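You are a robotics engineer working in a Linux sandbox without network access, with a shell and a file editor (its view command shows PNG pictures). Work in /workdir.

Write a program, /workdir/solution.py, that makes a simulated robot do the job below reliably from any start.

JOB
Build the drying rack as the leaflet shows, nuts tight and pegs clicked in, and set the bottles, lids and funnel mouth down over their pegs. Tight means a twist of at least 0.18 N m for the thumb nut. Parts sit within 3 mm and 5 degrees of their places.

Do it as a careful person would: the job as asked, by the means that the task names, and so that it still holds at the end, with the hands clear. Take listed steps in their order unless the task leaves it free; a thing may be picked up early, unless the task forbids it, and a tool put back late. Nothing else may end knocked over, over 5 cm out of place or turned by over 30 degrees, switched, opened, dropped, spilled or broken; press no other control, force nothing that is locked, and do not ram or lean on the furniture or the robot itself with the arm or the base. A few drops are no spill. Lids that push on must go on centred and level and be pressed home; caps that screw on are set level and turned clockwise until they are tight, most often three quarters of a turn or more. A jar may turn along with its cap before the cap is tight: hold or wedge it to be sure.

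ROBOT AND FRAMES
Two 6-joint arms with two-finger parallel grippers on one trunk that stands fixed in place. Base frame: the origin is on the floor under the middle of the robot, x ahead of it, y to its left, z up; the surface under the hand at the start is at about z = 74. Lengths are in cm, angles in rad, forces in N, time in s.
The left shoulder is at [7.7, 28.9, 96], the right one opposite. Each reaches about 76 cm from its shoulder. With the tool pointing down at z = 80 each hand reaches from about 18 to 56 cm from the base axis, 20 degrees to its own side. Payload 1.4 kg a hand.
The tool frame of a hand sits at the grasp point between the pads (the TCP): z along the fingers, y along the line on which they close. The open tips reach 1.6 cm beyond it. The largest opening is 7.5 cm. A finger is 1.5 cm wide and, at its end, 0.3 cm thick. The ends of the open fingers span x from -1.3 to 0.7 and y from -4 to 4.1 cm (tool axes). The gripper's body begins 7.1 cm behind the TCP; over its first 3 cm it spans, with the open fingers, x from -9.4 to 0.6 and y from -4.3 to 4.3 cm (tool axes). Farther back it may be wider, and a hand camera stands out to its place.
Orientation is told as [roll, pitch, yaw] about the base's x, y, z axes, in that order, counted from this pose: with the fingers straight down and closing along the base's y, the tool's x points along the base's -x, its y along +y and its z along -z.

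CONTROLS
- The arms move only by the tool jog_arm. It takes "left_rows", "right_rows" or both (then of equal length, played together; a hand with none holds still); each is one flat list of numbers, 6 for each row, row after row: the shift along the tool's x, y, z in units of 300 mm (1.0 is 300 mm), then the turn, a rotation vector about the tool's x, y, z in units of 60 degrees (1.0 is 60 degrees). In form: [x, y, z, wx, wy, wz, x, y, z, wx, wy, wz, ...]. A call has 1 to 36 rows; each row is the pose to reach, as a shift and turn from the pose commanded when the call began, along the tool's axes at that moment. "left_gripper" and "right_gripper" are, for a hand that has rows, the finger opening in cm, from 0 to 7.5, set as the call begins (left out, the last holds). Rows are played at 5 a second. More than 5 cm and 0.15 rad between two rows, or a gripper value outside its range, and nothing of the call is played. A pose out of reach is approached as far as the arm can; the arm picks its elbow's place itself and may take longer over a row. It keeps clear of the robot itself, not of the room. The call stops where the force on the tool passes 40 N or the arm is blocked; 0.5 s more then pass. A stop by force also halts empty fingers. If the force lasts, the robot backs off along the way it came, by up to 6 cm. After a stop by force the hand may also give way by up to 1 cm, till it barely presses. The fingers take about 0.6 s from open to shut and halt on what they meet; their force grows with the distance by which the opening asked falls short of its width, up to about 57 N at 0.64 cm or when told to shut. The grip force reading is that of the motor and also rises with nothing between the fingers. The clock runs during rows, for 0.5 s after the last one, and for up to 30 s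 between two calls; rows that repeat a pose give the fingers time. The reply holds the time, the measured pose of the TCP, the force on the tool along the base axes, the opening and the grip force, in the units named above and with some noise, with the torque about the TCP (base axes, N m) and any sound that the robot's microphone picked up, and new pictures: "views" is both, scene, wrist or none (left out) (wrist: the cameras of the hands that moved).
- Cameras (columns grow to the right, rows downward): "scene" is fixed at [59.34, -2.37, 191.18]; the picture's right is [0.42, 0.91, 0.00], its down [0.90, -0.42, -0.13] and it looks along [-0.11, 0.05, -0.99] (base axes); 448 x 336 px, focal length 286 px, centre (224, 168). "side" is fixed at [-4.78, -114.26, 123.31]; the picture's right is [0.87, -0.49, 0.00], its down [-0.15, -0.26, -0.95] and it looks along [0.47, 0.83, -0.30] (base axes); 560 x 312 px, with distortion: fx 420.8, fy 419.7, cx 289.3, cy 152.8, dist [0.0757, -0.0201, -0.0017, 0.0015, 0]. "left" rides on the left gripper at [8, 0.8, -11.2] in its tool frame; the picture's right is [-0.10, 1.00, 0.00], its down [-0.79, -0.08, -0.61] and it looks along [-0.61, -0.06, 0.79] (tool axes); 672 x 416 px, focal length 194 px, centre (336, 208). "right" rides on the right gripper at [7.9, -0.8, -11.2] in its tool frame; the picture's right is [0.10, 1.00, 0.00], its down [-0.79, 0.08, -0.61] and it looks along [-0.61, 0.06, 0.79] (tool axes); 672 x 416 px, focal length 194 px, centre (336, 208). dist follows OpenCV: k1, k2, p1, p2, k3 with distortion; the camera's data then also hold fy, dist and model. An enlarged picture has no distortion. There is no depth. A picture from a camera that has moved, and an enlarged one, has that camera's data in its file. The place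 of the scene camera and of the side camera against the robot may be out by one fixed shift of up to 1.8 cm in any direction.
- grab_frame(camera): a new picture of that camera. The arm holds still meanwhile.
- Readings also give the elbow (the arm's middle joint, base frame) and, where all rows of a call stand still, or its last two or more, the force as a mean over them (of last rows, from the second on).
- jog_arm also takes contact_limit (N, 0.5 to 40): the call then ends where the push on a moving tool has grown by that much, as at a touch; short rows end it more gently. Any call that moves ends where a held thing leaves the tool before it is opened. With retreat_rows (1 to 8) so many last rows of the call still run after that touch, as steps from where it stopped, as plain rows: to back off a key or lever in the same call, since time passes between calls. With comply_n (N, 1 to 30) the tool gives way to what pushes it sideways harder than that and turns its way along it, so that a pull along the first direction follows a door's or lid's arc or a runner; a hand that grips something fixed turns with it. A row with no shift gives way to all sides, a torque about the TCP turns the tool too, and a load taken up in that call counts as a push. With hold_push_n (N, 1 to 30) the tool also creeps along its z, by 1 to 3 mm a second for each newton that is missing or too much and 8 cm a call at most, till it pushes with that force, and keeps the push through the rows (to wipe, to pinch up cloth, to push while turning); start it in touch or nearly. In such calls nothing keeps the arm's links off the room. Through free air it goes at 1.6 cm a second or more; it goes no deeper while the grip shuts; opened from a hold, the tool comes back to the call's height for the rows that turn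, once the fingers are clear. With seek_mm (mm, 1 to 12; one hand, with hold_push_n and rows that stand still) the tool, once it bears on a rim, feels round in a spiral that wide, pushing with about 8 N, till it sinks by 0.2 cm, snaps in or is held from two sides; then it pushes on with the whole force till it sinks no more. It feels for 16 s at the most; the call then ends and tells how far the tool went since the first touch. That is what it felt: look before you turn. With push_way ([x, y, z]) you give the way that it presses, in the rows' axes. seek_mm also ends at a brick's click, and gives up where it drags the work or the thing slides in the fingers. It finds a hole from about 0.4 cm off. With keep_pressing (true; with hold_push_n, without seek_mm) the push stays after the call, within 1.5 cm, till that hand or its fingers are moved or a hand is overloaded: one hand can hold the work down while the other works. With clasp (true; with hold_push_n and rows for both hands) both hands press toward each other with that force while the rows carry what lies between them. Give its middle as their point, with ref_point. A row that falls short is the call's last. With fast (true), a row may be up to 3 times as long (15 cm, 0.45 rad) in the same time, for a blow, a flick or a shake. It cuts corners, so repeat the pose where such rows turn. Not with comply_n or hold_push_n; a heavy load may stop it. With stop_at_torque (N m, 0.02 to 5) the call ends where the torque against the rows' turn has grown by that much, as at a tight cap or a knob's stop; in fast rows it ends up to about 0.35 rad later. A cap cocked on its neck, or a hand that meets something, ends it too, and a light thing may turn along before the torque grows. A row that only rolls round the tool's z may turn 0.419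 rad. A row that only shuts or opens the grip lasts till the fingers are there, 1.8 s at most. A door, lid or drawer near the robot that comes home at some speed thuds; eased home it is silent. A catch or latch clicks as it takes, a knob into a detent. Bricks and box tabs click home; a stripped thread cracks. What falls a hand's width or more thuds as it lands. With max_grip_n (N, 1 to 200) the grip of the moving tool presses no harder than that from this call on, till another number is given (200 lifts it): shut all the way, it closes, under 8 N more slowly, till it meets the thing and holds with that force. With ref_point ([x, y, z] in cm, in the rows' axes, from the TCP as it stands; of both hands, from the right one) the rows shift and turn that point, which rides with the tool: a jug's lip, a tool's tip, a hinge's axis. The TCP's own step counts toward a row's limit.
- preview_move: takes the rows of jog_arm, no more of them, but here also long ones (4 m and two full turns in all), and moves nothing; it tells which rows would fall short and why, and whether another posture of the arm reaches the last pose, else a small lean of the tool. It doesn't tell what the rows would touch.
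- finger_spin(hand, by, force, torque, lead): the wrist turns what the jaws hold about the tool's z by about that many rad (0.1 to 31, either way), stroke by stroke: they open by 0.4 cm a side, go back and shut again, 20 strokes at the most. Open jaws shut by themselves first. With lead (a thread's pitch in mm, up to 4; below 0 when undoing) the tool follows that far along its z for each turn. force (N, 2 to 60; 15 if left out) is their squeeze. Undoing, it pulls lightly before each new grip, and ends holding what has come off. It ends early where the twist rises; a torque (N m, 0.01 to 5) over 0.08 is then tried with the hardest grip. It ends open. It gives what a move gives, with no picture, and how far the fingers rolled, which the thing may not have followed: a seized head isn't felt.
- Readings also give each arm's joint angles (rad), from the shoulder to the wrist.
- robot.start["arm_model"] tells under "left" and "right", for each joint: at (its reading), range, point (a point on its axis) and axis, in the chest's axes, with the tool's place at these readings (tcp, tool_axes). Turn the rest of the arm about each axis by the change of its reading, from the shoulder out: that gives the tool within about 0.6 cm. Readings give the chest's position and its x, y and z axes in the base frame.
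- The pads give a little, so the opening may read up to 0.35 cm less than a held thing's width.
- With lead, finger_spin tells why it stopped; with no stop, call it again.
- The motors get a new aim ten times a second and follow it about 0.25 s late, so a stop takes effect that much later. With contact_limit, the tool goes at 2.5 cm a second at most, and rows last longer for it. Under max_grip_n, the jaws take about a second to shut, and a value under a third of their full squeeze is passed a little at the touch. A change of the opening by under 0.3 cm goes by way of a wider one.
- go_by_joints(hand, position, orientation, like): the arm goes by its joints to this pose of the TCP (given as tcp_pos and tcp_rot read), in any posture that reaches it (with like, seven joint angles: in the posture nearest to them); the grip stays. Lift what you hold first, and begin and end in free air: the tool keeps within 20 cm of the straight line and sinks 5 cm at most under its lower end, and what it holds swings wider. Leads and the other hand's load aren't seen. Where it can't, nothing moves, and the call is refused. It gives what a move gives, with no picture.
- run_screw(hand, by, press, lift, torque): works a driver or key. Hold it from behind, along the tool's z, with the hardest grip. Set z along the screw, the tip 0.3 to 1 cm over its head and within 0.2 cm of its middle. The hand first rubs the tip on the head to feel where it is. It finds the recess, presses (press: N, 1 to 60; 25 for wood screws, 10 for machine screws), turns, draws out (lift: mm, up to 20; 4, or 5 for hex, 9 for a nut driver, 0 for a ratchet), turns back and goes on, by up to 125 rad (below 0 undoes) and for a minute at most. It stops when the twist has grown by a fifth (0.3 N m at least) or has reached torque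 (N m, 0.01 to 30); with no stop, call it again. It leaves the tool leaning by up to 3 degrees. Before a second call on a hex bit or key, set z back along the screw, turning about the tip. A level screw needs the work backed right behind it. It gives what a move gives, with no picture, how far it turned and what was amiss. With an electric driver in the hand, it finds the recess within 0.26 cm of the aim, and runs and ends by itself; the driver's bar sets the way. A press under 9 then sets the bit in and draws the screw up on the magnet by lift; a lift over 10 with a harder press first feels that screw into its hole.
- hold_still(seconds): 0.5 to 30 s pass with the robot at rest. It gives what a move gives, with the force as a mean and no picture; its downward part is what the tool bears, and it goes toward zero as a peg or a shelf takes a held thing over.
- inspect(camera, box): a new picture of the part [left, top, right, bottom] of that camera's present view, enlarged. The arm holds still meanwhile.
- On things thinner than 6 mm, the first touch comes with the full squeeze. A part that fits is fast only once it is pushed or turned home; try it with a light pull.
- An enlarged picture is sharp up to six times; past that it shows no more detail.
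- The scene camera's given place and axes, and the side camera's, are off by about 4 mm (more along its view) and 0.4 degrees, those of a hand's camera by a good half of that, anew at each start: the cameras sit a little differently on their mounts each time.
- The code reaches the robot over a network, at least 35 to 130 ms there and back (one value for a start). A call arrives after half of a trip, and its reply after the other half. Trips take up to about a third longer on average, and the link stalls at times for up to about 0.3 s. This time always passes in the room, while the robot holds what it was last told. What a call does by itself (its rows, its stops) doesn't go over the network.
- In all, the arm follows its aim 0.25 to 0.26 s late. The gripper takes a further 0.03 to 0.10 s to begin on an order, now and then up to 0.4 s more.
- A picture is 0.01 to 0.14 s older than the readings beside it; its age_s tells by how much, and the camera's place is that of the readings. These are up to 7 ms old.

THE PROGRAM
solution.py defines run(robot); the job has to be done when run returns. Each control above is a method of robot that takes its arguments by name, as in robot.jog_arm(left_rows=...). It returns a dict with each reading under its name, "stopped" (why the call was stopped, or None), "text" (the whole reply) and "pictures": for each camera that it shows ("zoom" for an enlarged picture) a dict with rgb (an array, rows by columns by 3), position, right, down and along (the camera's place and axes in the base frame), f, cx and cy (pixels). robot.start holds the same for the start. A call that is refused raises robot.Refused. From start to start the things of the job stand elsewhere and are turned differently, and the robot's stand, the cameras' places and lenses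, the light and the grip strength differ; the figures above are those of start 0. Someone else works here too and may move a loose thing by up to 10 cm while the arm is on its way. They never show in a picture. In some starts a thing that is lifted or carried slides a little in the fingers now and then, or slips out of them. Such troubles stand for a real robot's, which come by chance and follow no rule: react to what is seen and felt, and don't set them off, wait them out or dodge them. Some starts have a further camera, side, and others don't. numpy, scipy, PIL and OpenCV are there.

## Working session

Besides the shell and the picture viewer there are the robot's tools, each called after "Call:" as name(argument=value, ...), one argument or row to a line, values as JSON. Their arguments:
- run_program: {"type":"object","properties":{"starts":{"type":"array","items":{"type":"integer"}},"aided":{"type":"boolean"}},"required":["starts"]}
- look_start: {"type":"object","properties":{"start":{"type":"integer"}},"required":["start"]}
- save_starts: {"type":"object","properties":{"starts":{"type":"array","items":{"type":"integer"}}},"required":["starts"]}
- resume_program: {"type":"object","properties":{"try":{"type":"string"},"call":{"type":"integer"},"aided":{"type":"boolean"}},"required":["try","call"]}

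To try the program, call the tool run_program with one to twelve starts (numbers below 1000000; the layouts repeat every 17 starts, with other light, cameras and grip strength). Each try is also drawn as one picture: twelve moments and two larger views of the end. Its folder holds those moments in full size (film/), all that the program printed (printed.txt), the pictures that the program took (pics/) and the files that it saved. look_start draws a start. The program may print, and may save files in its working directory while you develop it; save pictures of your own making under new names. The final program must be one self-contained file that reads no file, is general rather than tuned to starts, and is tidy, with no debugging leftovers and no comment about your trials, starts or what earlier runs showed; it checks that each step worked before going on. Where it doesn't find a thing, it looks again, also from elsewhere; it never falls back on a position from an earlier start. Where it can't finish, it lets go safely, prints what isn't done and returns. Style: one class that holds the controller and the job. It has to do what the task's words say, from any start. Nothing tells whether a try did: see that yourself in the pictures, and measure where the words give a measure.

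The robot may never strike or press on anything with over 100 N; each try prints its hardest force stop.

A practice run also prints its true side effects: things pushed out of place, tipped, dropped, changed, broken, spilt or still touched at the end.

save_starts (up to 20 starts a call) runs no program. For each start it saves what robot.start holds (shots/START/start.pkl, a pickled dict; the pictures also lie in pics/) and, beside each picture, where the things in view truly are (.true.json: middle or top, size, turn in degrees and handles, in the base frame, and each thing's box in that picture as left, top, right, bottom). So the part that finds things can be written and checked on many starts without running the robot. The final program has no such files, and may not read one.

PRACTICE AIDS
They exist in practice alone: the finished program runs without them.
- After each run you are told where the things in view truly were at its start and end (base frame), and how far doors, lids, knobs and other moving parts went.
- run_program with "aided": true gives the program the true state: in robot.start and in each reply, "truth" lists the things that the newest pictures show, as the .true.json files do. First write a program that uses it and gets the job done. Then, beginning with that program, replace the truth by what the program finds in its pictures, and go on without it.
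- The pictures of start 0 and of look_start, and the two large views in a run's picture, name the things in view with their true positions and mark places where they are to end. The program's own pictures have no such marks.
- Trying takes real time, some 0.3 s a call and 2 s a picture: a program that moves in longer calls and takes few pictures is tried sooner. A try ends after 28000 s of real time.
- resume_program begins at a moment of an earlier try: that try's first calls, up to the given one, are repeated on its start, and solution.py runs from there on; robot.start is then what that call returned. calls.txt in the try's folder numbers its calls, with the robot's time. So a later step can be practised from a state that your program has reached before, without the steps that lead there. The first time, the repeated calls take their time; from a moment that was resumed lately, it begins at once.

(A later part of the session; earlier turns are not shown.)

```bash
cd /workdir; python3 -c "
import json,glob,pickle
for s in range(17):
    st=pickle.load(open(f'shots/{s}/start.pkl','rb'))
    print('== start',s, list(st['pictures'].keys()), st['left_tcp_pos'], st['right_tcp_pos'], st['chest position'], st['pictures']['scene']['position'], st['pictures']['scene']['f'], st['pictures']['scene']['rgb'].shape,st['pictures']['left']['f'])
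    d=json.load(open(f'shots/{s}/pics/000_scene.true.json'))
    for t in d['things']:
        print('   ',t['name'],t['centre'],t['size'],t['yaw'],t['tilt'],t['foot_top_z'], {k:v for k,v in t.items() if k not in ('name','centre','size','yaw','tilt','foot_top_z','box')})
"
```

```text
== start 0 ['scene', 'right', 'left', 'side'] [31.24, 11.59, 95.88] [29.06, -16.33, 102.35] [0.01, -0.01, 95.99] [ 59.34  -2.37 191.18] 286.4 (336, 448, 3) 193.8
    drip pan [53.6, 7.0, 76.0] [34.0, 15.6, 4.0] -90.0 0 [74.0, 78.0] {}
    peg deck [51.1, 35.2, 76.2] [31.6, 12.8, 3.2] 0.0 0 [74.6, 77.8] {}
    wide-mouth bottle [40.3, -18.1, 76.7] [4.2, 4.2, 8.8] 90.0 90 [74.4, 79.0] {}
    deep lid [41.7, 45.6, 75.9] [3.6, 3.6, 2.7] -12.0 0 [74.6, 77.3] {}
    wide-mouth bottle [40.3, -25.7, 76.7] [4.2, 4.2, 8.8] 90.0 90 [74.4, 79.0] {}
    deep lid [47.2, 56.4, 75.3] [3.6, 3.6, 2.7] 109.0 0 [74.0, 76.7] {}
    wide-mouth bottle [40.3, -33.3, 76.7] [4.2, 4.2, 8.8] 90.0 90 [74.4, 79.0] {}
    deep lid [63.2, 45.0, 75.9] [3.6, 3.6, 2.7] 2.0 0 [74.6, 77.3] {}
    small funnel [64.9, 57.3, 77.3] [5.6, 5.3, 6.6] 70.0 0 [74.0, 80.6] {}
    thumb nut [65.9, 13.3, 74.8] [2.8, 2.8, 1.6] -26.0 0 [74.0, 75.6] {}
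    thumb nut [70.0, -29.5, 74.8] [2.8, 2.8, 1.6] -70.0 0 [74.0, 75.6] {}
    long peg [74.1, -37.0, 77.4] [1.9, 1.9, 6.9] 161.0 0 [74.0, 80.9] {}
    long peg [49.2, -42.4, 77.4] [1.9, 1.9, 6.9] 78.0 0 [74.0, 80.9] {}
    long peg [35.2, -12.8, 77.4] [1.9, 1.9, 6.9] 13.0 0 [74.0, 80.9] {}
    long peg [64.1, -41.5, 77.4] [1.9, 1.9, 6.9] -141.0 0 [74.0, 80.9] {}
    short peg [34.5, 6.1, 75.6] [1.9, 1.9, 3.3] 90.0 0 [74.0, 77.3] {}
== start 1 ['scene', 'right', 'left', 'side'] [30.21, 39.11, 95.58] [24.47, -59.54, 95.94] [0.02, 0.0, 96.01] [ 16.62   7.36 188.43] 334.4 (336, 448, 3) 193.8
    drip pan [48.6, -3.0, 76.0] [34.0, 15.6, 4.0] -90.0 0 [74.0, 78.0] {}
    peg deck [46.4, 23.6, 76.2] [31.6, 12.8, 3.2] 0.0 0 [74.6, 77.8] {}
    wide-mouth bottle [35.3, -28.1, 76.7] [4.2, 4.2, 8.8] 90.0 90 [74.4, 79.0] {}
    deep lid [26.0, 40.3, 75.3] [3.6, 3.6, 2.7] 65.0 0 [74.0, 76.7] {}
    wide-mouth bottle [35.3, -35.7, 76.7] [4.2, 4.2, 8.8] 90.0 90 [74.4, 79.0] {}
    deep lid [52.8, 47.3, 75.3] [3.6, 3.6, 2.7] 161.0 0 [74.0, 76.7] {}
    wide-mouth bottle [35.3, -43.3, 76.7] [4.2, 4.2, 8.8] 90.0 90 [74.4, 79.0] {}
    deep lid [33.3, 46.3, 75.3] [3.6, 3.6, 2.7] -154.0 0 [74.0, 76.7] {}
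    small funnel [60.2, 46.5, 77.3] [5.6, 5.3, 6.6] 169.0 0 [74.0, 80.6] {}
    thumb nut [27.6, -39.8, 75.0] [2.8, 2.8, 1.6] -176.0 14 [73.8, 76.1] {}
    thumb nut [73.8, -45.6, 74.8] [2.8, 2.8, 1.6] 146.0 0 [74.0, 75.6] {}
    long peg [59.5, -53.0, 77.4] [1.9, 1.9, 6.9] -17.0 0 [74.0, 80.9] {}
    long peg [48.1, -50.3, 74.9] [1.9, 1.9, 6.9] -10.0 99 [73.0, 76.8] {}
    long peg [64.8, -34.3, 77.4] [1.9, 1.9, 6.9] -117.0 0 [74.0, 80.9] {}
    long peg [52.8, -52.8, 77.4] [1.9, 1.9, 6.9] 126.0 0 [74.0, 80.9] {}
    short peg [71.8, -37.8, 75.6] [1.9, 1.9, 3.3] 32.0 0 [74.0, 77.3] {}
== start 2 ['scene', 'right', 'left', 'side'] [25.65, 47.47, 95.75] [27.13, -45.41, 95.58] [0.0, -0.01, 96.01] [ 19.24 -29.92 184.78] 341.9 (336, 448, 3) 193.8
    drip pan [48.6, 7.0, 76.0] [34.0, 15.6, 4.0] -90.0 0 [74.0, 78.0] {}
    peg deck [46.1, 35.2, 76.2] [31.6, 12.8, 3.2] 0.0 0 [74.6, 77.8] {}
    wide-mouth bottle [35.3, -18.1, 76.7] [4.2, 4.2, 8.8] 90.0 90 [74.4, 79.0] {}
    deep lid [58.4, 57.6, 75.3] [3.6, 3.6, 2.7] -89.0 0 [74.0, 76.7] {}
    wide-mouth bottle [35.3, -25.7, 76.7] [4.2, 4.2, 8.8] 90.0 90 [74.4, 79.0] {}
    deep lid [59.5, 48.5, 75.9] [3.6, 3.6, 2.7] 57.0 0 [74.6, 77.3] {}
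    wide-mouth bottle [35.3, -33.3, 76.7] [4.2, 4.2, 8.8] 90.0 90 [74.4, 79.0] {}
    deep lid [39.6, 55.8, 75.3] [3.6, 3.6, 2.7] 13.0 0 [74.0, 76.7] {}
    small funnel [51.6, 48.6, 77.9] [5.6, 5.3, 6.6] -35.0 0 [74.6, 81.2] {}
    thumb nut [56.0, -31.8, 75.4] [2.8, 2.8, 1.6] -6.0 0 [74.6, 76.2] {}
    thumb nut [47.9, -42.7, 74.8] [2.8, 2.8, 1.6] 56.0 0 [74.0, 75.6] {}
    long peg [27.4, -0.9, 77.4] [1.9, 1.9, 6.9] 0.0 0 [74.0, 80.9] {}
    long peg [33.8, -1.4, 77.4] [1.9, 1.9, 6.9] 90.0 0 [74.0, 80.9] {}
    long peg [42.0, -42.6, 77.4] [1.9, 1.9, 6.9] -65.0 0 [74.0, 80.9] {}
    long peg [40.5, -29.3, 75.4] [1.9, 1.9, 6.9] -120.0 97 [73.7, 77.0] {}
    short peg [25.3, -23.3, 75.6] [1.9, 1.9, 3.3] -51.0 0 [74.0, 77.3] {}
== start 3 ['scene', 'right', 'left', 'side'] [30.81, 12.66, 95.82] [30.25, -14.05, 95.83] [0.01, 0.01, 95.99] [ 51.49 -23.5  183.56] 286.9 (336, 448, 3) 193.8
    drip pan [53.6, 12.0, 76.0] [34.0, 15.6, 4.0] -90.0 0 [74.0, 78.0] {}
    peg deck [51.1, 40.2, 76.2] [31.6, 12.8, 3.2] 0.0 0 [74.6, 77.8] {}
    wide-mouth bottle [38.9, -11.7, 76.7] [4.2, 4.2, 8.8] 90.0 90 [74.4, 79.0] {}
    deep lid [44.4, 51.1, 75.9] [3.6, 3.6, 2.7] 93.0 0 [74.6, 77.3] {}
    wide-mouth bottle [38.9, -19.3, 76.7] [4.2, 4.2, 8.8] 90.0 90 [74.4, 79.0] {}
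    deep lid [63.7, 61.3, 75.3] [3.6, 3.6, 2.7] 82.0 0 [74.0, 76.7] {}
    wide-mouth bottle [38.9, -26.9, 76.7] [4.2, 4.2, 8.8] 90.0 90 [74.4, 79.0] {}
    deep lid [31.0, 36.6, 75.3] [3.6, 3.6, 2.7] -42.0 0 [74.0, 76.7] {}
    small funnel [65.0, 51.6, 77.9] [5.6, 5.3, 6.6] -84.0 0 [74.6, 81.2] {}
    thumb nut [60.0, -18.6, 75.4] [2.8, 2.8, 1.6] 95.0 0 [74.6, 76.2] {}
    thumb nut [69.5, -21.1, 74.8] [2.8, 2.8, 1.6] 138.0 0 [74.0, 75.6] {}
    long peg [33.7, 5.1, 77.4] [1.9, 1.9, 6.9] 41.0 0 [74.0, 80.9] {}
    long peg [56.4, -35.2, 77.4] [1.9, 1.9, 6.9] -80.0 0 [74.0, 80.9] {}
    long peg [68.2, -2.4, 77.4] [1.9, 1.9, 6.9] 91.0 0 [74.0, 80.9] {}
    long peg [39.7, -1.4, 77.4] [1.9, 1.9, 6.9] 177.0 0 [74.0, 80.9] {}
    short peg [38.0, 3.7, 75.6] [1.9, 1.9, 3.3] -7.0 0 [74.0, 77.3] {}
== start 4 ['scene', 'right', 'left', 'side'] [26.83, 4.83, 95.84] [33.01, -21.5, 95.81] [-0.0, -0.01, 96.01] [ 29.79 -11.8  227.57] 414.0 (336, 448, 3) 193.8
    drip pan [38.6, -3.0, 76.0] [34.0, 15.6, 4.0] -90.0 0 [74.0, 78.0] {}
    peg deck [35.7, 24.9, 76.2] [31.6, 12.8, 3.2] 0.0 0 [74.6, 77.8] {}
    wide-mouth bottle [25.3, -28.1, 76.7] [4.2, 4.2, 8.8] 90.0 90 [74.4, 79.0] {}
    deep lid [34.3, 47.6, 75.3] [3.6, 3.6, 2.7] 104.0 0 [74.0, 76.7] {}
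    wide-mouth bottle [25.3, -35.7, 76.7] [4.2, 4.2, 8.8] 90.0 90 [74.4, 79.0] {}
    deep lid [26.1, 46.9, 75.3] [3.6, 3.6, 2.7] -113.0 0 [74.0, 76.7] {}
    wide-mouth bottle [25.3, -43.3, 76.7] [4.2, 4.2, 8.8] 90.0 90 [74.4, 79.0] {}
    deep lid [44.8, 47.4, 75.3] [3.6, 3.6, 2.7] 45.0 0 [74.0, 76.7] {}
    small funnel [23.2, 36.9, 77.9] [5.6, 5.3, 6.6] 151.0 0 [74.6, 81.2] {}
    thumb nut [27.3, -19.7, 74.8] [2.8, 2.8, 1.6] 1.0 0 [74.0, 75.6] {}
    thumb nut [54.6, -46.3, 75.0] [2.8, 2.8, 1.6] 88.0 14 [73.8, 76.1] {}
    long peg [48.0, -32.6, 78.0] [1.9, 1.9, 6.9] 106.0 0 [74.6, 81.5] {}
    long peg [52.1, -9.3, 77.4] [1.9, 1.9, 6.9] 109.0 0 [74.0, 80.9] {}
    long peg [18.5, -19.0, 77.4] [1.9, 1.9, 6.9] 137.0 0 [74.0, 80.9] {}
    long peg [48.8, -26.0, 75.4] [1.9, 1.9, 6.9] -84.0 97 [73.7, 77.1] {}
    short peg [28.1, -1.2, 75.6] [1.9, 1.9, 3.3] 103.0 0 [74.0, 77.3] {}
== start 5 ['scene', 'right', 'left', 'side'] [28.57, 42.45, 97.42] [32.02, -23.04, 100.03] [-0.01, 0.01, 95.97] [ 42.37 -32.07 222.05] 391.2 (336, 448, 3) 193.8
    drip pan [38.6, 2.0, 76.0] [34.0, 15.6, 4.0] -90.0 0 [74.0, 78.0] {}
    peg deck [36.1, 30.2, 76.2] [31.6, 12.8, 3.2] 0.0 0 [74.6, 77.8] {}
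    wide-mouth bottle [25.3, -23.1, 76.7] [4.2, 4.2, 8.8] 90.0 90 [74.4, 79.0] {}
    deep lid [20.9, 43.0, 75.9] [3.6, 3.6, 2.7] 48.0 0 [74.6, 77.3] {}
    wide-mouth bottle [25.3, -30.7, 76.7] [4.2, 4.2, 8.8] 90.0 90 [74.4, 79.0] {}
    deep lid [57.3, 28.6, 75.3] [3.6, 3.6, 2.7] 11.0 0 [74.0, 76.7] {}
    wide-mouth bottle [25.3, -38.3, 76.7] [4.2, 4.2, 8.8] 90.0 90 [74.4, 79.0] {}
    deep lid [40.0, 41.1, 75.9] [3.6, 3.6, 2.7] -54.0 0 [74.6, 77.3] {}
    small funnel [52.8, 51.5, 77.3] [5.6, 5.3, 6.6] -166.0 0 [74.0, 80.6] {}
    thumb nut [34.2, -47.1, 74.8] [2.8, 2.8, 1.6] -4.0 0 [74.0, 75.6] {}
    thumb nut [51.7, -21.4, 75.4] [2.8, 2.8, 1.6] -140.0 0 [74.6, 76.2] {}
    long peg [41.7, -48.2, 77.4] [1.9, 1.9, 6.9] 9.0 0 [74.0, 80.9] {}
    long peg [46.5, -33.4, 78.0] [1.9, 1.9, 6.9] -41.0 0 [74.6, 81.5] {}
    long peg [19.7, -47.5, 77.4] [1.9, 1.9, 6.9] -19.0 0 [74.0, 80.9] {}
    long peg [48.6, -26.0, 78.0] [1.9, 1.9, 6.9] 133.0 0 [74.6, 81.5] {}
    short peg [33.2, -36.7, 76.2] [1.9, 1.9, 3.3] 76.0 0 [74.6, 77.9] {}
== start 6 ['scene', 'right', 'left', 'side'] [28.0, 43.44, 95.67] [24.27, -49.07, 95.62] [0.0, -0.01, 96.01] [ 53.31 -15.54 188.72] 331.7 (336, 448, 3) 193.8
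    drip pan [53.6, 7.0, 76.0] [34.0, 15.6, 4.0] -90.0 0 [74.0, 78.0] {}
    peg deck [51.1, 35.2, 76.2] [31.6, 12.8, 3.2] 0.0 0 [74.6, 77.8] {}
    wide-mouth bottle [40.3, -18.1, 76.7] [4.2, 4.2, 8.8] 90.0 90 [74.4, 79.0] {}
    deep lid [30.5, 42.4, 75.3] [3.6, 3.6, 2.7] -171.0 0 [74.0, 76.7] {}
    wide-mouth bottle [40.3, -25.7, 76.7] [4.2, 4.2, 8.8] 90.0 90 [74.4, 79.0] {}
    deep lid [50.3, 48.0, 75.9] [3.6, 3.6, 2.7] 124.0 0 [74.6, 77.3] {}
    wide-mouth bottle [40.3, -33.3, 76.7] [4.2, 4.2, 8.8] 90.0 90 [74.4, 79.0] {}
    deep lid [40.0, 16.6, 75.3] [3.6, 3.6, 2.7] -110.0 0 [74.0, 76.7] {}
    small funnel [75.5, 36.3, 77.3] [5.6, 5.3, 6.6] -9.0 0 [74.0, 80.6] {}
    thumb nut [69.5, -20.1, 75.0] [2.8, 2.8, 1.6] -156.0 15 [73.7, 76.2] {}
    thumb nut [74.2, -36.9, 74.8] [2.8, 2.8, 1.6] -92.0 0 [74.0, 75.6] {}
    long peg [37.3, 3.2, 77.4] [1.9, 1.9, 6.9] -12.0 0 [74.0, 80.9] {}
    long peg [49.1, -40.8, 77.4] [1.9, 1.9, 6.9] -72.0 0 [74.0, 80.9] {}
    long peg [62.7, -34.8, 78.0] [1.9, 1.9, 6.9] 121.0 0 [74.6, 81.5] {}
    long peg [32.5, -36.4, 77.4] [1.9, 1.9, 6.9] 83.0 0 [74.0, 80.9] {}
    short peg [35.2, 22.1, 75.6] [1.9, 1.9, 3.3] 42.0 0 [74.0, 77.3] {}
== start 7 ['scene', 'right', 'left', 'side'] [30.6, 13.05, 100.83] [36.39, -23.76, 95.82] [0.0, -0.01, 95.99] [6.0000e-02 1.8370e+01 1.8847e+02] 394.9 (336, 448, 3) 193.8
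    drip pan [43.6, 2.0, 76.0] [34.0, 15.6, 4.0] -90.0 0 [74.0, 78.0] {}
    peg deck [38.4, 29.0, 76.2] [31.6, 12.8, 3.2] 0.0 0 [74.6, 77.8] {}
    wide-mouth bottle [30.3, -23.1, 76.7] [4.2, 4.2, 8.8] 90.0 90 [74.4, 79.0] {}
    deep lid [48.6, 40.0, 75.9] [3.6, 3.6, 2.7] -97.0 0 [74.6, 77.3] {}
    wide-mouth bottle [30.3, -30.7, 76.7] [4.2, 4.2, 8.8] 90.0 90 [74.4, 79.0] {}
    deep lid [32.9, 50.5, 75.3] [3.6, 3.6, 2.7] -177.0 0 [74.0, 76.7] {}
    wide-mouth bottle [30.3, -38.3, 76.7] [4.2, 4.2, 8.8] 90.0 90 [74.4, 79.0] {}
    deep lid [36.1, 44.2, 75.9] [3.6, 3.6, 2.7] -179.0 0 [74.6, 77.3] {}
    small funnel [42.2, 52.3, 77.3] [5.6, 5.3, 6.6] 98.0 0 [74.0, 80.6] {}
    thumb nut [52.2, -31.3, 75.4] [2.8, 2.8, 1.6] 92.0 0 [74.6, 76.2] {}
    thumb nut [36.3, -47.9, 74.8] [2.8, 2.8, 1.6] -149.0 0 [74.0, 75.6] {}
    long peg [37.7, -25.9, 78.0] [1.9, 1.9, 6.9] 22.0 0 [74.6, 81.5] {}
    long peg [28.2, -48.4, 77.4] [1.9, 1.9, 6.9] 13.0 0 [74.0, 80.9] {}
    long peg [45.3, -47.0, 77.4] [1.9, 1.9, 6.9] 127.0 0 [74.0, 80.9] {}
    long peg [43.3, -41.5, 78.0] [1.9, 1.9, 6.9] 38.0 0 [74.6, 81.5] {}
    short peg [59.5, -42.3, 75.6] [1.9, 1.9, 3.3] -124.0 0 [74.0, 77.3] {}
== start 8 ['scene', 'right', 'left', 'side'] [31.62, 10.36, 95.86] [32.64, -22.12, 97.95] [0.01, -0.01, 96.0] [ 12.27  33.77 219.56] 434.7 (336, 448, 3) 193.8
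    drip pan [53.6, 2.0, 76.0] [34.0, 15.6, 4.0] -90.0 0 [74.0, 78.0] {}
    peg deck [51.1, 30.2, 76.2] [31.6, 12.8, 3.2] 0.0 0 [74.6, 77.8] {}
    wide-mouth bottle [40.3, -23.1, 76.7] [4.2, 4.2, 8.8] 90.0 90 [74.4, 79.0] {}
    deep lid [32.3, 18.4, 75.3] [3.6, 3.6, 2.7] 129.0 0 [74.0, 76.7] {}
    wide-mouth bottle [40.3, -30.7, 76.7] [4.2, 4.2, 8.8] 90.0 90 [74.4, 79.0] {}
    deep lid [30.9, 34.2, 75.3] [3.6, 3.6, 2.7] 110.0 0 [74.0, 76.7] {}
    wide-mouth bottle [40.3, -38.3, 76.7] [4.2, 4.2, 8.8] 90.0 90 [74.4, 79.0] {}
    deep lid [45.3, 53.2, 75.3] [3.6, 3.6, 2.7] -26.0 0 [74.0, 76.7] {}
    small funnel [62.1, 42.0, 77.9] [5.6, 5.3, 6.6] -90.0 0 [74.6, 81.2] {}
    thumb nut [56.6, -46.9, 74.8] [2.8, 2.8, 1.6] -60.0 0 [74.0, 75.6] {}
    thumb nut [67.3, -11.8, 74.8] [2.8, 2.8, 1.6] -14.0 0 [74.0, 75.6] {}
    long peg [35.2, -6.3, 77.4] [1.9, 1.9, 6.9] 82.0 0 [74.0, 80.9] {}
    long peg [67.5, -35.8, 78.0] [1.9, 1.9, 6.9] -153.0 0 [74.6, 81.5] {}
    long peg [31.3, -27.5, 77.4] [1.9, 1.9, 6.9] 82.0 0 [74.0, 80.9] {}
    long peg [40.2, -44.7, 77.4] [1.9, 1.9, 6.9] -90.0 0 [74.0, 80.9] {}
    short peg [29.5, -31.6, 74.9] [1.9, 1.9, 3.3] -88.0 90 [74.0, 75.9] {}
== start 9 ['scene', 'right', 'left', 'side'] [29.55, 15.37, 102.7] [30.52, -13.26, 101.62] [0.0, 0.01, 96.0] [  8.1   17.12 218.5 ] 461.6 (336, 448, 3) 193.8
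    drip pan [53.6, 7.0, 76.0] [34.0, 15.6, 4.0] -90.0 0 [74.0, 78.0] {}
    peg deck [51.1, 35.2, 76.2] [31.6, 12.8, 3.2] 0.0 0 [74.6, 77.8] {}
    wide-mouth bottle [40.3, -18.1, 76.7] [4.2, 4.2, 8.8] 90.0 90 [74.4, 79.0] {}
    deep lid [30.8, 38.0, 75.3] [3.6, 3.6, 2.7] -175.0 0 [74.0, 76.7] {}
    wide-mouth bottle [40.3, -25.7, 76.7] [4.2, 4.2, 8.8] 90.0 90 [74.4, 79.0] {}
    deep lid [35.8, 45.8, 75.9] [3.6, 3.6, 2.7] 53.0 0 [74.6, 77.3] {}
    wide-mouth bottle [40.3, -33.3, 76.7] [4.2, 4.2, 8.8] 90.0 90 [74.4, 79.0] {}
    deep lid [52.7, 50.0, 75.9] [3.6, 3.6, 2.7] 40.0 0 [74.6, 77.3] {}
    small funnel [65.3, 47.8, 77.9] [5.6, 5.3, 6.6] -105.0 0 [74.6, 81.2] {}
    thumb nut [33.2, -6.5, 74.8] [2.8, 2.8, 1.6] 116.0 0 [74.0, 75.6] {}
    thumb nut [41.0, -41.8, 74.8] [2.8, 2.8, 1.6] -74.0 0 [74.0, 75.6] {}
    long peg [66.1, 5.6, 77.4] [1.9, 1.9, 6.9] -29.0 0 [74.0, 80.9] {}
    long peg [30.4, -25.9, 77.4] [1.9, 1.9, 6.9] -131.0 0 [74.0, 80.9] {}
    long peg [64.9, -19.5, 78.0] [1.9, 1.9, 6.9] 107.0 0 [74.6, 81.5] {}
    long peg [30.2, -33.1, 77.4] [1.9, 1.9, 6.9] -120.0 0 [74.0, 80.9] {}
    short peg [49.2, -42.9, 75.6] [1.9, 1.9, 3.3] 33.0 0 [74.0, 77.3] {}
== start 10 ['scene', 'right', 'left', 'side'] [34.39, 19.26, 95.82] [27.65, -44.04, 98.15] [0.0, 0.0, 95.98] [ 11.94  16.34 221.  ] 457.7 (336, 448, 3) 193.8
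    drip pan [53.6, 7.0, 76.0] [34.0, 15.6, 4.0] -90.0 0 [74.0, 78.0] {}
    peg deck [50.2, 34.3, 76.2] [31.6, 12.8, 3.2] 0.0 0 [74.6, 77.8] {}
    wide-mouth bottle [40.3, -18.1, 76.7] [4.2, 4.2, 8.8] 90.0 90 [74.4, 79.0] {}
    deep lid [63.0, 48.0, 75.9] [3.6, 3.6, 2.7] -141.0 0 [74.6, 77.3] {}
    wide-mouth bottle [40.3, -25.7, 76.7] [4.2, 4.2, 8.8] 90.0 90 [74.4, 79.0] {}
    deep lid [34.8, 16.3, 75.3] [3.6, 3.6, 2.7] 155.0 0 [74.0, 76.7] {}
    wide-mouth bottle [40.3, -33.3, 76.7] [4.2, 4.2, 8.8] 90.0 90 [74.4, 79.0] {}
    deep lid [74.4, 30.1, 75.3] [3.6, 3.6, 2.7] 119.0 0 [74.0, 76.7] {}
    small funnel [44.3, 55.3, 77.3] [5.6, 5.3, 6.6] -136.0 0 [74.0, 80.6] {}
    thumb nut [66.6, -22.0, 75.4] [2.8, 2.8, 1.6] -90.0 0 [74.6, 76.2] {}
    thumb nut [34.3, -42.7, 74.8] [2.8, 2.8, 1.6] -104.0 0 [74.0, 75.6] {}
    long peg [62.7, -26.0, 75.4] [1.9, 1.9, 6.9] 81.0 97 [73.7, 77.1] {}
    long peg [38.4, 3.9, 77.4] [1.9, 1.9, 6.9] -149.0 0 [74.0, 80.9] {}
    long peg [30.3, -33.5, 77.4] [1.9, 1.9, 6.9] 123.0 0 [74.0, 80.9] {}
    long peg [70.3, -16.4, 77.4] [1.9, 1.9, 6.9] -178.0 0 [74.0, 80.9] {}
    short peg [60.2, -41.3, 75.6] [1.9, 1.9, 3.3] 57.0 0 [74.0, 77.3] {}
== start 11 ['scene', 'right', 'left', 'side'] [26.96, 3.19, 95.86] [29.91, -25.61, 101.27] [-0.01, -0.0, 95.99] [  6.22  24.95 181.13] 368.9 (336, 448, 3) 193.8
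    drip pan [38.6, -8.0, 76.0] [34.0, 15.6, 4.0] -90.0 0 [74.0, 78.0] {}
    peg deck [36.1, 20.2, 76.2] [31.6, 12.8, 3.2] 0.0 0 [74.6, 77.8] {}
    wide-mouth bottle [25.3, -33.1, 76.7] [4.2, 4.2, 8.8] 90.0 90 [74.4, 79.0] {}
    deep lid [29.3, 42.3, 75.3] [3.6, 3.6, 2.7] 164.0 0 [74.0, 76.7] {}
    wide-mouth bottle [25.3, -40.7, 76.7] [4.2, 4.2, 8.8] 90.0 90 [74.4, 79.0] {}
    deep lid [37.5, 41.2, 75.3] [3.6, 3.6, 2.7] -169.0 0 [74.0, 76.7] {}
    wide-mouth bottle [25.3, -48.3, 76.7] [4.2, 4.2, 8.8] 90.0 90 [74.4, 79.0] {}
    deep lid [21.2, 30.2, 75.9] [3.6, 3.6, 2.7] 74.0 0 [74.6, 77.3] {}
    small funnel [62.5, 22.1, 77.3] [5.6, 5.3, 6.6] 129.0 0 [74.0, 80.6] {}
    thumb nut [52.3, -33.0, 75.4] [2.8, 2.8, 1.6] 162.0 0 [74.6, 76.2] {}
    thumb nut [51.0, -43.0, 75.4] [2.8, 2.8, 1.6] -63.0 0 [74.6, 76.2] {}
    long peg [22.0, -55.9, 77.4] [1.9, 1.9, 6.9] 21.0 0 [74.0, 80.9] {}
    long peg [18.2, -16.3, 77.4] [1.9, 1.9, 6.9] 6.0 0 [74.0, 80.9] {}
    long peg [27.1, -53.8, 77.4] [1.9, 1.9, 6.9] 132.0 0 [74.0, 80.9] {}
    long peg [40.4, -56.6, 77.4] [1.9, 1.9, 6.9] -141.0 0 [74.0, 80.9] {}
    short peg [26.1, -17.5, 75.6] [1.9, 1.9, 3.3] -100.0 0 [74.0, 77.3] {}
== start 12 ['scene', 'right', 'left', 'side'] [28.17, 43.45, 95.53] [24.07, -48.74, 98.32] [-0.0, 0.0, 96.0] [ 15.14 -15.03 191.49] 373.0 (336, 448, 3) 193.8
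    drip pan [43.6, 2.0, 76.0] [34.0, 15.6, 4.0] -90.0 0 [74.0, 78.0] {}
    peg deck [41.1, 30.2, 76.2] [31.6, 12.8, 3.2] 0.0 0 [74.6, 77.8] {}
    wide-mouth bottle [30.3, -23.1, 76.7] [4.2, 4.2, 8.8] 90.0 90 [74.4, 79.0] {}
    deep lid [39.5, 52.8, 75.3] [3.6, 3.6, 2.7] -106.0 0 [74.0, 76.7] {}
    wide-mouth bottle [30.3, -30.7, 76.7] [4.2, 4.2, 8.8] 90.0 90 [74.4, 79.0] {}
    deep lid [23.0, 7.5, 75.3] [3.6, 3.6, 2.7] 132.0 0 [74.0, 76.7] {}
    wide-mouth bottle [30.3, -38.3, 76.7] [4.2, 4.2, 8.8] 90.0 90 [74.4, 79.0] {}
    deep lid [27.8, 52.3, 75.3] [3.6, 3.6, 2.7] 141.0 0 [74.0, 76.7] {}
    small funnel [49.6, 52.1, 77.3] [5.6, 5.3, 6.6] -15.0 0 [74.0, 80.6] {}
    thumb nut [29.7, -45.6, 74.8] [2.8, 2.8, 1.6] -50.0 0 [74.0, 75.6] {}
    thumb nut [56.6, -47.5, 74.8] [2.8, 2.8, 1.6] -117.0 0 [74.0, 75.6] {}
    long peg [60.0, -25.2, 77.4] [1.9, 1.9, 6.9] 129.0 0 [74.0, 80.9] {}
    long peg [64.5, -40.6, 77.4] [1.9, 1.9, 6.9] 156.0 0 [74.0, 80.9] {}
    long peg [43.1, -40.2, 76.4] [1.9, 1.9, 6.9] 16.0 67 [73.8, 79.0] {}
    long peg [58.5, -32.8, 78.3] [1.9, 1.9, 6.9] 99.0 0 [74.9, 81.8] {}
    short peg [57.0, -17.0, 75.6] [1.9, 1.9, 3.3] -9.0 0 [74.0, 77.3] {}
== start 13 ['scene', 'right', 'left', 'side'] [26.93, 5.33, 95.84] [31.67, -22.94, 97.86] [0.01, 0.01, 96.0] [ 11.13  -9.85 194.9 ] 386.6 (336, 448, 3) 193.8
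    drip pan [43.6, -3.0, 76.0] [34.0, 15.6, 4.0] -90.0 0 [74.0, 78.0] {}
    peg deck [41.2, 24.7, 76.2] [31.6, 12.8, 3.2] -2.0 0 [74.6, 77.8] {}
    wide-mouth bottle [30.3, -28.1, 76.7] [4.2, 4.2, 8.8] 90.0 90 [74.4, 79.0] {}
    deep lid [43.0, 35.7, 75.9] [3.6, 3.6, 2.7] -16.0 0 [74.6, 77.3] {}
    wide-mouth bottle [30.3, -35.7, 76.7] [4.2, 4.2, 8.8] 90.0 90 [74.4, 79.0] {}
    deep lid [61.4, 49.0, 75.3] [3.6, 3.6, 2.7] -71.0 0 [74.0, 76.7] {}
    wide-mouth bottle [30.3, -43.3, 76.7] [4.2, 4.2, 8.8] 90.0 90 [74.4, 79.0] {}
    deep lid [29.5, 6.0, 75.3] [3.6, 3.6, 2.7] 129.0 0 [74.0, 76.7] {}
    small funnel [55.1, 36.2, 77.9] [5.6, 5.3, 6.6] -95.0 0 [74.6, 81.2] {}
    thumb nut [51.6, -45.8, 75.4] [2.8, 2.8, 1.6] 138.0 0 [74.6, 76.2] {}
    thumb nut [56.6, -17.0, 74.8] [2.8, 2.8, 1.6] -91.0 0 [74.0, 75.6] {}
    long peg [57.6, -33.4, 78.0] [1.9, 1.9, 6.9] 42.0 0 [74.6, 81.5] {}
    long peg [22.1, -12.4, 77.4] [1.9, 1.9, 6.9] -97.0 0 [74.0, 80.9] {}
    long peg [20.3, -38.3, 77.4] [1.9, 1.9, 6.9] 174.0 0 [74.0, 80.9] {}
    long peg [40.2, -52.8, 77.4] [1.9, 1.9, 6.9] -103.0 0 [74.0, 80.9] {}
    short peg [51.0, -35.0, 76.2] [1.9, 1.9, 3.3] -97.0 0 [74.6, 77.9] {}
== start 14 ['scene', 'right', 'left', 'side'] [26.59, 5.98, 95.83] [24.9, -48.03, 98.04] [-0.0, -0.01, 96.0] [  7.82  -3.31 187.43] 371.8 (336, 448, 3) 193.8
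    drip pan [43.6, -3.0, 76.0] [34.0, 15.6, 4.0] -90.0 0 [74.0, 78.0] {}
    peg deck [41.1, 25.2, 76.2] [31.6, 12.8, 3.2] 0.0 0 [74.6, 77.8] {}
    wide-mouth bottle [30.3, -28.1, 76.7] [4.2, 4.2, 8.8] 90.0 90 [74.4, 79.0] {}
    deep lid [41.0, 44.9, 75.3] [3.6, 3.6, 2.7] -144.0 0 [74.0, 76.7] {}
    wide-mouth bottle [30.3, -35.7, 76.7] [4.2, 4.2, 8.8] 90.0 90 [74.4, 79.0] {}
    deep lid [30.7, 47.3, 75.3] [3.6, 3.6, 2.7] 39.0 0 [74.0, 76.7] {}
    wide-mouth bottle [30.3, -43.3, 76.7] [4.2, 4.2, 8.8] 90.0 90 [74.4, 79.0] {}
    deep lid [27.7, 38.3, 75.9] [3.6, 3.6, 2.7] 9.0 0 [74.6, 77.3] {}
    small funnel [69.6, 24.0, 77.3] [5.6, 5.3, 6.6] -79.0 0 [74.0, 80.6] {}
    thumb nut [60.6, -44.9, 74.8] [2.8, 2.8, 1.6] -41.0 0 [74.0, 75.6] {}
    thumb nut [37.9, -56.0, 74.8] [2.8, 2.8, 1.6] 160.0 0 [74.0, 75.6] {}
    long peg [24.7, -1.7, 77.4] [1.9, 1.9, 6.9] 177.0 0 [74.0, 80.9] {}
    long peg [57.4, -10.9, 77.4] [1.9, 1.9, 6.9] -166.0 0 [74.0, 80.9] {}
    long peg [42.4, -48.9, 77.4] [1.9, 1.9, 6.9] -177.0 0 [74.0, 80.9] {}
    long peg [61.8, -36.2, 77.4] [1.9, 1.9, 6.9] 36.0 0 [74.0, 80.9] {}
    short peg [26.1, -22.1, 75.6] [1.9, 1.9, 3.3] 155.0 0 [74.0, 77.3] {}
== start 15 ['scene', 'right', 'left', 'side'] [31.01, 12.16, 95.84] [29.56, -15.48, 101.23] [0.01, 0.01, 96.0] [ 14.76  17.37 186.57] 352.9 (336, 448, 3) 193.8
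    drip pan [43.6, 7.0, 76.0] [34.0, 15.6, 4.0] -90.0 0 [74.0, 78.0] {}
    peg deck [41.1, 35.2, 76.2] [31.6, 12.8, 3.2] 0.0 0 [74.6, 77.8] {}
    wide-mouth bottle [30.3, -18.1, 76.7] [4.2, 4.2, 8.8] 90.0 90 [74.4, 79.0] {}
    deep lid [63.1, 36.0, 75.3] [3.6, 3.6, 2.7] -7.0 0 [74.0, 76.7] {}
    wide-mouth bottle [30.3, -25.7, 76.7] [4.2, 4.2, 8.8] 90.0 90 [74.4, 79.0] {}
    deep lid [23.3, 20.0, 75.3] [3.6, 3.6, 2.7] -132.0 0 [74.0, 76.7] {}
    wide-mouth bottle [30.3, -33.3, 76.7] [4.2, 4.2, 8.8] 90.0 90 [74.4, 79.0] {}
    deep lid [36.5, 57.9, 75.3] [3.6, 3.6, 2.7] -44.0 0 [74.0, 76.7] {}
    small funnel [72.3, 38.9, 77.3] [5.6, 5.3, 6.6] 99.0 0 [74.0, 80.6] {}
    thumb nut [30.9, 4.5, 74.8] [2.8, 2.8, 1.6] 106.0 0 [74.0, 75.6] {}
    thumb nut [72.4, -23.6, 74.8] [2.8, 2.8, 1.6] 157.0 0 [74.0, 75.6] {}
    long peg [21.4, -34.0, 77.4] [1.9, 1.9, 6.9] 176.0 0 [74.0, 80.9] {}
    long peg [49.8, -24.2, 78.0] [1.9, 1.9, 6.9] -45.0 0 [74.6, 81.5] {}
    long peg [23.1, -10.9, 77.4] [1.9, 1.9, 6.9] 97.0 0 [74.0, 80.9] {}
    long peg [20.3, -20.0, 77.4] [1.9, 1.9, 6.9] -47.0 0 [74.0, 80.9] {}
    short peg [21.3, -25.9, 75.6] [1.9, 1.9, 3.3] 91.0 0 [74.0, 77.3] {}
== start 16 ['scene', 'right', 'left', 'side'] [27.4, 18.96, 102.41] [25.79, -8.55, 100.78] [0.0, 0.0, 95.98] [ 11.28  16.78 190.83] 364.8 (336, 448, 3) 193.8
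    drip pan [43.6, 7.0, 76.0] [34.0, 15.6, 4.0] -90.0 0 [74.0, 78.0] {}
    peg deck [41.1, 35.2, 76.2] [31.6, 12.8, 3.2] 0.0 0 [74.6, 77.8] {}
    wide-mouth bottle [30.3, -18.1, 76.7] [4.2, 4.2, 8.8] 90.0 90 [74.4, 79.0] {}
    deep lid [43.9, 57.9, 75.3] [3.6, 3.6, 2.7] -67.0 0 [74.0, 76.7] {}
    wide-mouth bottle [30.3, -25.7, 76.7] [4.2, 4.2, 8.8] 90.0 90 [74.4, 79.0] {}
    deep lid [20.5, 40.5, 75.3] [3.6, 3.6, 2.7] -134.0 0 [74.0, 76.7] {}
    wide-mouth bottle [30.3, -33.3, 76.7] [4.2, 4.2, 8.8] 90.0 90 [74.4, 79.0] {}
    deep lid [30.7, 45.9, 75.9] [3.6, 3.6, 2.7] 178.0 0 [74.6, 77.3] {}
    small funnel [63.5, 53.3, 77.3] [5.6, 5.3, 6.6] 155.0 0 [74.0, 80.6] {}
    thumb nut [59.6, -31.3, 75.0] [2.8, 2.8, 1.6] -159.0 15 [73.7, 76.2] {}
    thumb nut [54.5, -42.9, 74.8] [2.8, 2.8, 1.6] -137.0 0 [74.0, 75.6] {}
    long peg [23.6, 3.6, 77.4] [1.9, 1.9, 6.9] 170.0 0 [74.0, 80.9] {}
    long peg [59.0, 14.0, 77.4] [1.9, 1.9, 6.9] 179.0 0 [74.0, 80.9] {}
    long peg [55.6, -8.8, 77.4] [1.9, 1.9, 6.9] -46.0 0 [74.0, 80.9] {}
    long peg [44.7, -42.4, 77.4] [1.9, 1.9, 6.9] -173.0 0 [74.0, 80.9] {}
    short peg [33.8, -41.8, 75.6] [1.9, 1.9, 3.3] 111.0 0 [74.0, 77.3] {}
```

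```bash
cd /workdir; python3 -c "
from PIL import Image
ims=[Image.open(f'shots/{s}/pics/000_scene.png') for s in range(17)]
W=448;H=336
for k,rg in enumerate([range(0,9),range(9,17)]):
    m=Image.new('RGB',(W*3,H*3))
    for i,s in enumerate(rg): m.paste(ims[s].resize((W,H)),((i%3)*W,(i//3)*H))
    m.save(f'/tmp/m{k}.png')
"
```

```text
(no output)
```

View /tmp/m0.png

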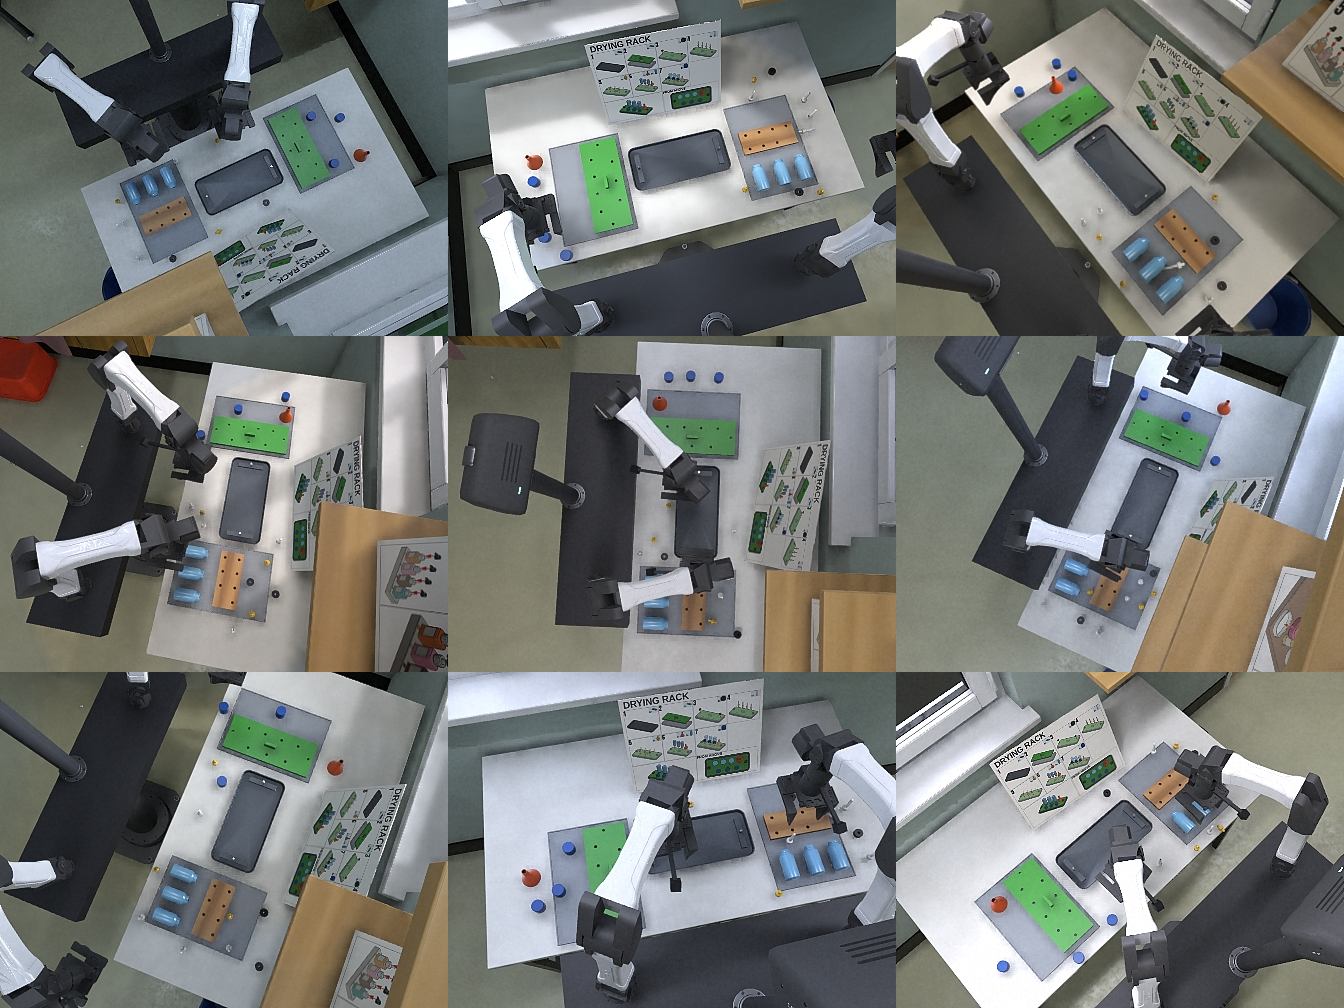

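Call:
look_start(
  start=1,
)

```text
time_s: 0.0
left_tcp_pos: [30.21, 39.11, 95.58]
left_tcp_rot: [0.01, 0.009, 0.004]
left_ft_force: [1.0, -0.6, 0.7]
left_moment: [-0.02, 0.04, -0.01]
left_finger_gap: 7.5
left_grip_force: 0.1
left_joint angles: [-0.302, 0.117, 0.0, 1.799, 1.232, 1.583, -0.3]
left_elbow: [10.89, 31.49, 122.16]
right_tcp_pos: [24.47, -59.54, 95.94]
right_tcp_rot: [-0.011, -0.004, -0.004]
right_ft_force: [-0.3, -0.3, -0.1]
right_moment: [0.01, 0.02, 0.0]
right_finger_gap: 7.5
right_grip_force: 0.0
right_joint angles: [-0.911, 0.384, 0.0, 1.445, 1.3, 1.574, -0.908]
right_elbow: [13.32, -39.41, 120.49]
chest position: [0.02, 0.0, 96.01]
chest axes: [[1.0, 0.0, 0.0], [0.0, 1.0, 0.0], [0.0, 0.0, 1.0]]
pictures: runs/002_start1/pics/000_scene.png, runs/002_start1/pics/000_right.png, runs/002_start1/pics/000_left.png, runs/002_start1/pics/000_side.png
```

```bash
cd /workdir; cat > solution.py <<'EOF'
import json
def run(robot):
    print(json.dumps(robot.start.get('truth')))
    for box in ([130,15,280,130],[135,20,210,76],[200,15,275,71],[135,65,210,121],[200,60,275,116],[270,60,400,160],[270,120,400,215],[170,120,290,210],[90,125,200,245],[60,140,130,270]):
        r=robot.inspect(camera='scene',box=box)
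        print(r['text'], r['pictures']['zoom']['rgb'].shape)
        print(json.dumps(r.get('truth')))
EOF
```

```text
(no output)
```

Call:
run_program(
  starts=[1],
  aided=true,
)

```text
start 1: the program ran to its end; ended at 1 s after 10 calls; force stops 0; side effects: none; picture: runs/003_start1/film.png
truly, at the start (base frame, cm): drip pan middle [48.6, -3.0, 76.0], turned -90.0 degrees; peg deck middle [46.4, 23.6, 76.2], turned 0.0 degrees; wide-mouth bottle middle [35.3, -28.1, 76.7], turned 90.0 degrees; deep lid middle [26.0, 40.3, 75.3], turned 65.0 degrees; wide-mouth bottle middle [35.3, -35.7, 76.7], turned 90.0 degrees; deep lid middle [52.8, 47.3, 75.3], turned 161.0 degrees; wide-mouth bottle middle [35.3, -43.3, 76.7], turned 90.0 degrees; deep lid middle [33.3, 46.3, 75.3], turned -154.0 degrees; small funnel middle [60.2, 46.5, 77.3], turned 169.0 degrees; thumb nut middle [27.6, -39.8, 75.0], turned -176.0 degrees; thumb nut middle [73.8, -45.6, 74.8], turned 146.0 degrees; long peg middle [59.5, -53.0, 77.4], turned -17.0 degrees; long peg middle [48.1, -50.3, 74.9], turned -10.0 degrees; long peg middle [64.8, -34.3, 77.4], turned -117.0 degrees; long peg middle [52.8, -52.8, 77.4], turned 126.0 degrees; short peg middle [71.8, -37.8, 75.6], turned 32.0 degrees
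truly, at the end (base frame, cm): drip pan middle [48.6, -3.0, 76.0], turned -90.0 degrees; peg deck middle [46.4, 23.6, 76.2], turned 0.0 degrees; wide-mouth bottle middle [35.3, -28.1, 76.7], turned 90.0 degrees; deep lid middle [26.0, 40.3, 75.3], turned 65.0 degrees; wide-mouth bottle middle [35.3, -35.7, 76.7], turned 90.0 degrees; deep lid middle [52.8, 47.3, 75.3], turned 161.0 degrees; wide-mouth bottle middle [35.3, -43.3, 76.7], turned 90.0 degrees; deep lid middle [33.3, 46.3, 75.3], turned -154.0 degrees; small funnel middle [60.2, 46.5, 77.3], turned 169.0 degrees; thumb nut middle [27.6, -39.8, 75.0], turned -176.0 degrees; thumb nut middle [73.8, -45.6, 74.8], turned 146.0 degrees; long peg middle [59.5, -53.0, 77.4], turned -17.0 degrees; long peg middle [48.1, -50.3, 74.9], turned -10.0 degrees; long peg middle [64.8, -34.3, 77.4], turned -117.0 degrees; long peg middle [52.8, -52.8, 77.4], turned 126.0 degrees; short peg middle [71.8, -37.8, 75.6], turned 32.0 degrees
-117.0, "tilt": 0, "foot_top_z": [74.0, 80.9]}, {"name": "long peg", "centre": [52.8, -52.8, 77.4], "size": [1.9, 1.9, 6.9], "yaw": 126.0, "tilt": 0, "foot_top_z": [74.0, 80.9]}, {"name": "short peg", "centre": [71.8, -37.8, 75.6], "size": [1.9, 1.9, 3.3], "yaw": 32.0, "tilt": 0, "foot_top_z": [74.0, 77.3]}]
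2.58 times; it has an f, cx and cy of its own (336, 448, 3)
[{"name": "drip pan", "centre": [48.6, -3.0, 76.0], "size": [34.0, 15.6, 4.0], "yaw": -90.0, "tilt": 0, "foot_top_z": [74.0, 78.0]}, {"name": "peg deck", "centre": [46.4, 23.6, 76.2], "size": [31.6, 12.8, 3.2], "yaw": 0.0, "tilt": 0, "foot_top_z": [74.6, 77.8]}, {"name": "wide-mouth bottle", "centre": [35.3, -28.1, 76.7], "size": [4.2, 4.2, 8.8], "yaw": 90.0, "tilt": 90, "foot_top_z": [74.4, 79.0]}, {"name": "deep lid", "centre": [26.0, 40.3, 75.3], "size": [3.6, 3.6, 2.7], "yaw": 65.0, "tilt": 0, "foot_top_z": [74.0, 76.7]}, {"name": "wide-mouth bottle", "centre": [35.3, -35.7, 76.7], "size": [4.2, 4.2, 8.8], "yaw": 90.0, "tilt": 90, "foot_top_z": [74.4, 79.0]}, {"name": "deep lid", "centre": [52.8, 47.3, 75.3], "size": [3.6, 3.6, 2.7], "yaw": 161.0, "tilt": 0, "foot_top_z": [74.0, 76.7]}, {"name": "wide-mouth bottle", "centre": [35.3, -43.3, 76.7], "size": [4.2, 4.2, 8.8], "yaw": 90.0, "tilt": 90, "foot_top_z": [74.4, 79.0]}, {"name": "deep lid", "centre": [33.3, 46.3, 75.3], "size": [3.6, 3.6, 2.7], "yaw": -154.0, "tilt": 0, "foot_top_z": [74.0, 76.7]}, {"name": "small funnel", "centre": [60.2, 46.5, 77.3], "size": [5.6, 5.3, 6.6], "yaw": 169.0, "tilt": 0, "foot_top_z": [74.0, 80.6]}, {"name": "thumb nut", "centre": [27.6, -39.8, 75.0], "size": [2.8, 2.8, 1.6], "yaw": -176.0, "tilt": 14, "foot_top_z": [73.8, 76.1]}, {"name": "thumb nut", "centre": [73.8, -45.6, 74.8], "size": [2.8, 2.8, 1.6], "yaw": 146.0, "tilt": 0, "foot_top_z": [74.0, 75.6]}, {"name": "long peg", "centre": [59.5, -53.0, 77.4], "size": [1.9, 1.9, 6.9], "yaw": -17.0, "tilt": 0, "foot_top_z": [74.0, 80.9]}, {"name": "long peg", "centre": [48.1, -50.3, 74.9], "size": [1.9, 1.9, 6.9], "yaw": -10.0, "tilt": 99, "foot_top_z": [73.0, 76.8]}, {"name":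 "long peg", "centre": [64.8, -34.3, 77.4], "size": [1.9, 1.9, 6.9], "yaw": -117.0, "tilt": 0, "foot_top_z": [74.0, 80.9]}, {"name": "long peg", "centre": [52.8, -52.8, 77.4], "size": [1.9, 1.9, 6.9], "yaw": 126.0, "tilt": 0, "foot_top_z": [74.0, 80.9]}, {"name": "short peg", "centre": [71.8, -37.8, 75.6], "size": [1.9, 1.9, 3.3], "yaw": 32.0, "tilt": 0, "foot_top_z": [74.0, 77.3]}]
```

```bash
cd /workdir; ls -R runs/003_start1; cat runs/003_start1/calls.txt; cat runs/003_start1/pics/001*.json; python3 -c "
from PIL import Image
import glob
fs=sorted(glob.glob('runs/003_start1/pics/*zoom*.png'))
ims=[Image.open(f) for f in fs]
print([i.size for i in ims])
m=Image.new('RGB',(448*3,336*2))
for i,im in enumerate(ims[1:5]): m.paste(im.resize((672,504)),((i%2)*672,(i//2)*504))
m=Image.new('RGB',(672*2,504*2))
for i,im in enumerate(ims[1:5]): m.paste(im.resize((672,504),Image.LANCZOS),((i%2)*672,(i//2)*504))
m.save('/tmp/a.png')
m=Image.new('RGB',(448*3,448*2))
for i,im in enumerate([ims[0]]+ims[5:]): m.paste(im,((i%3)*448,(i//3)*448))
m.save('/tmp/b.png')
"
```

```text
runs/003_start1:
calls.txt
film
film.png
pics
printed.txt
solution.py

runs/003_start1/film:
00_0s.png
01_0s.png
02_0s.png
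03_0s.png
04_0s.png
05_0s.png
06_1s.png
07_1s.png
08_1s.png
09_1s.png
10_1s.png
11_1s.png

runs/003_start1/pics:
000_left.json
000_left.png
000_right.json
000_right.png
000_scene.json
000_scene.png
000_side.json
000_side.png
001_zoom.json
001_zoom.png
002_zoom.json
002_zoom.png
003_zoom.json
003_zoom.png
004_zoom.json
004_zoom.png
005_zoom.json
005_zoom.png
006_zoom.json
006_zoom.png
007_zoom.json
007_zoom.png
008_zoom.json
008_zoom.png
009_zoom.json
009_zoom.png
010_zoom.json
010_zoom.png
1 0.1 s inspect
2 0.2 s inspect
3 0.3 s inspect
4 0.4 s inspect
5 0.5 s inspect
6 0.6 s inspect
7 0.7 s inspect
8 0.8 s inspect
9 0.9 s inspect
10 1.0 s inspect
{"position": [16.62, 7.36, 188.43], "right": [-0.2412, -0.9705, 0.0], "down": [-0.9351, 0.2324, -0.2674], "along": [0.2595, -0.0645, -0.9636], "f": 977.0, "cx": 279.5, "cy": 447.0, "age_s": 0.046}[(448, 336), (448, 336), (448, 336), (448, 336), (448, 336), (448, 336), (448, 336), (448, 336), (448, 336), (448, 336)]
```

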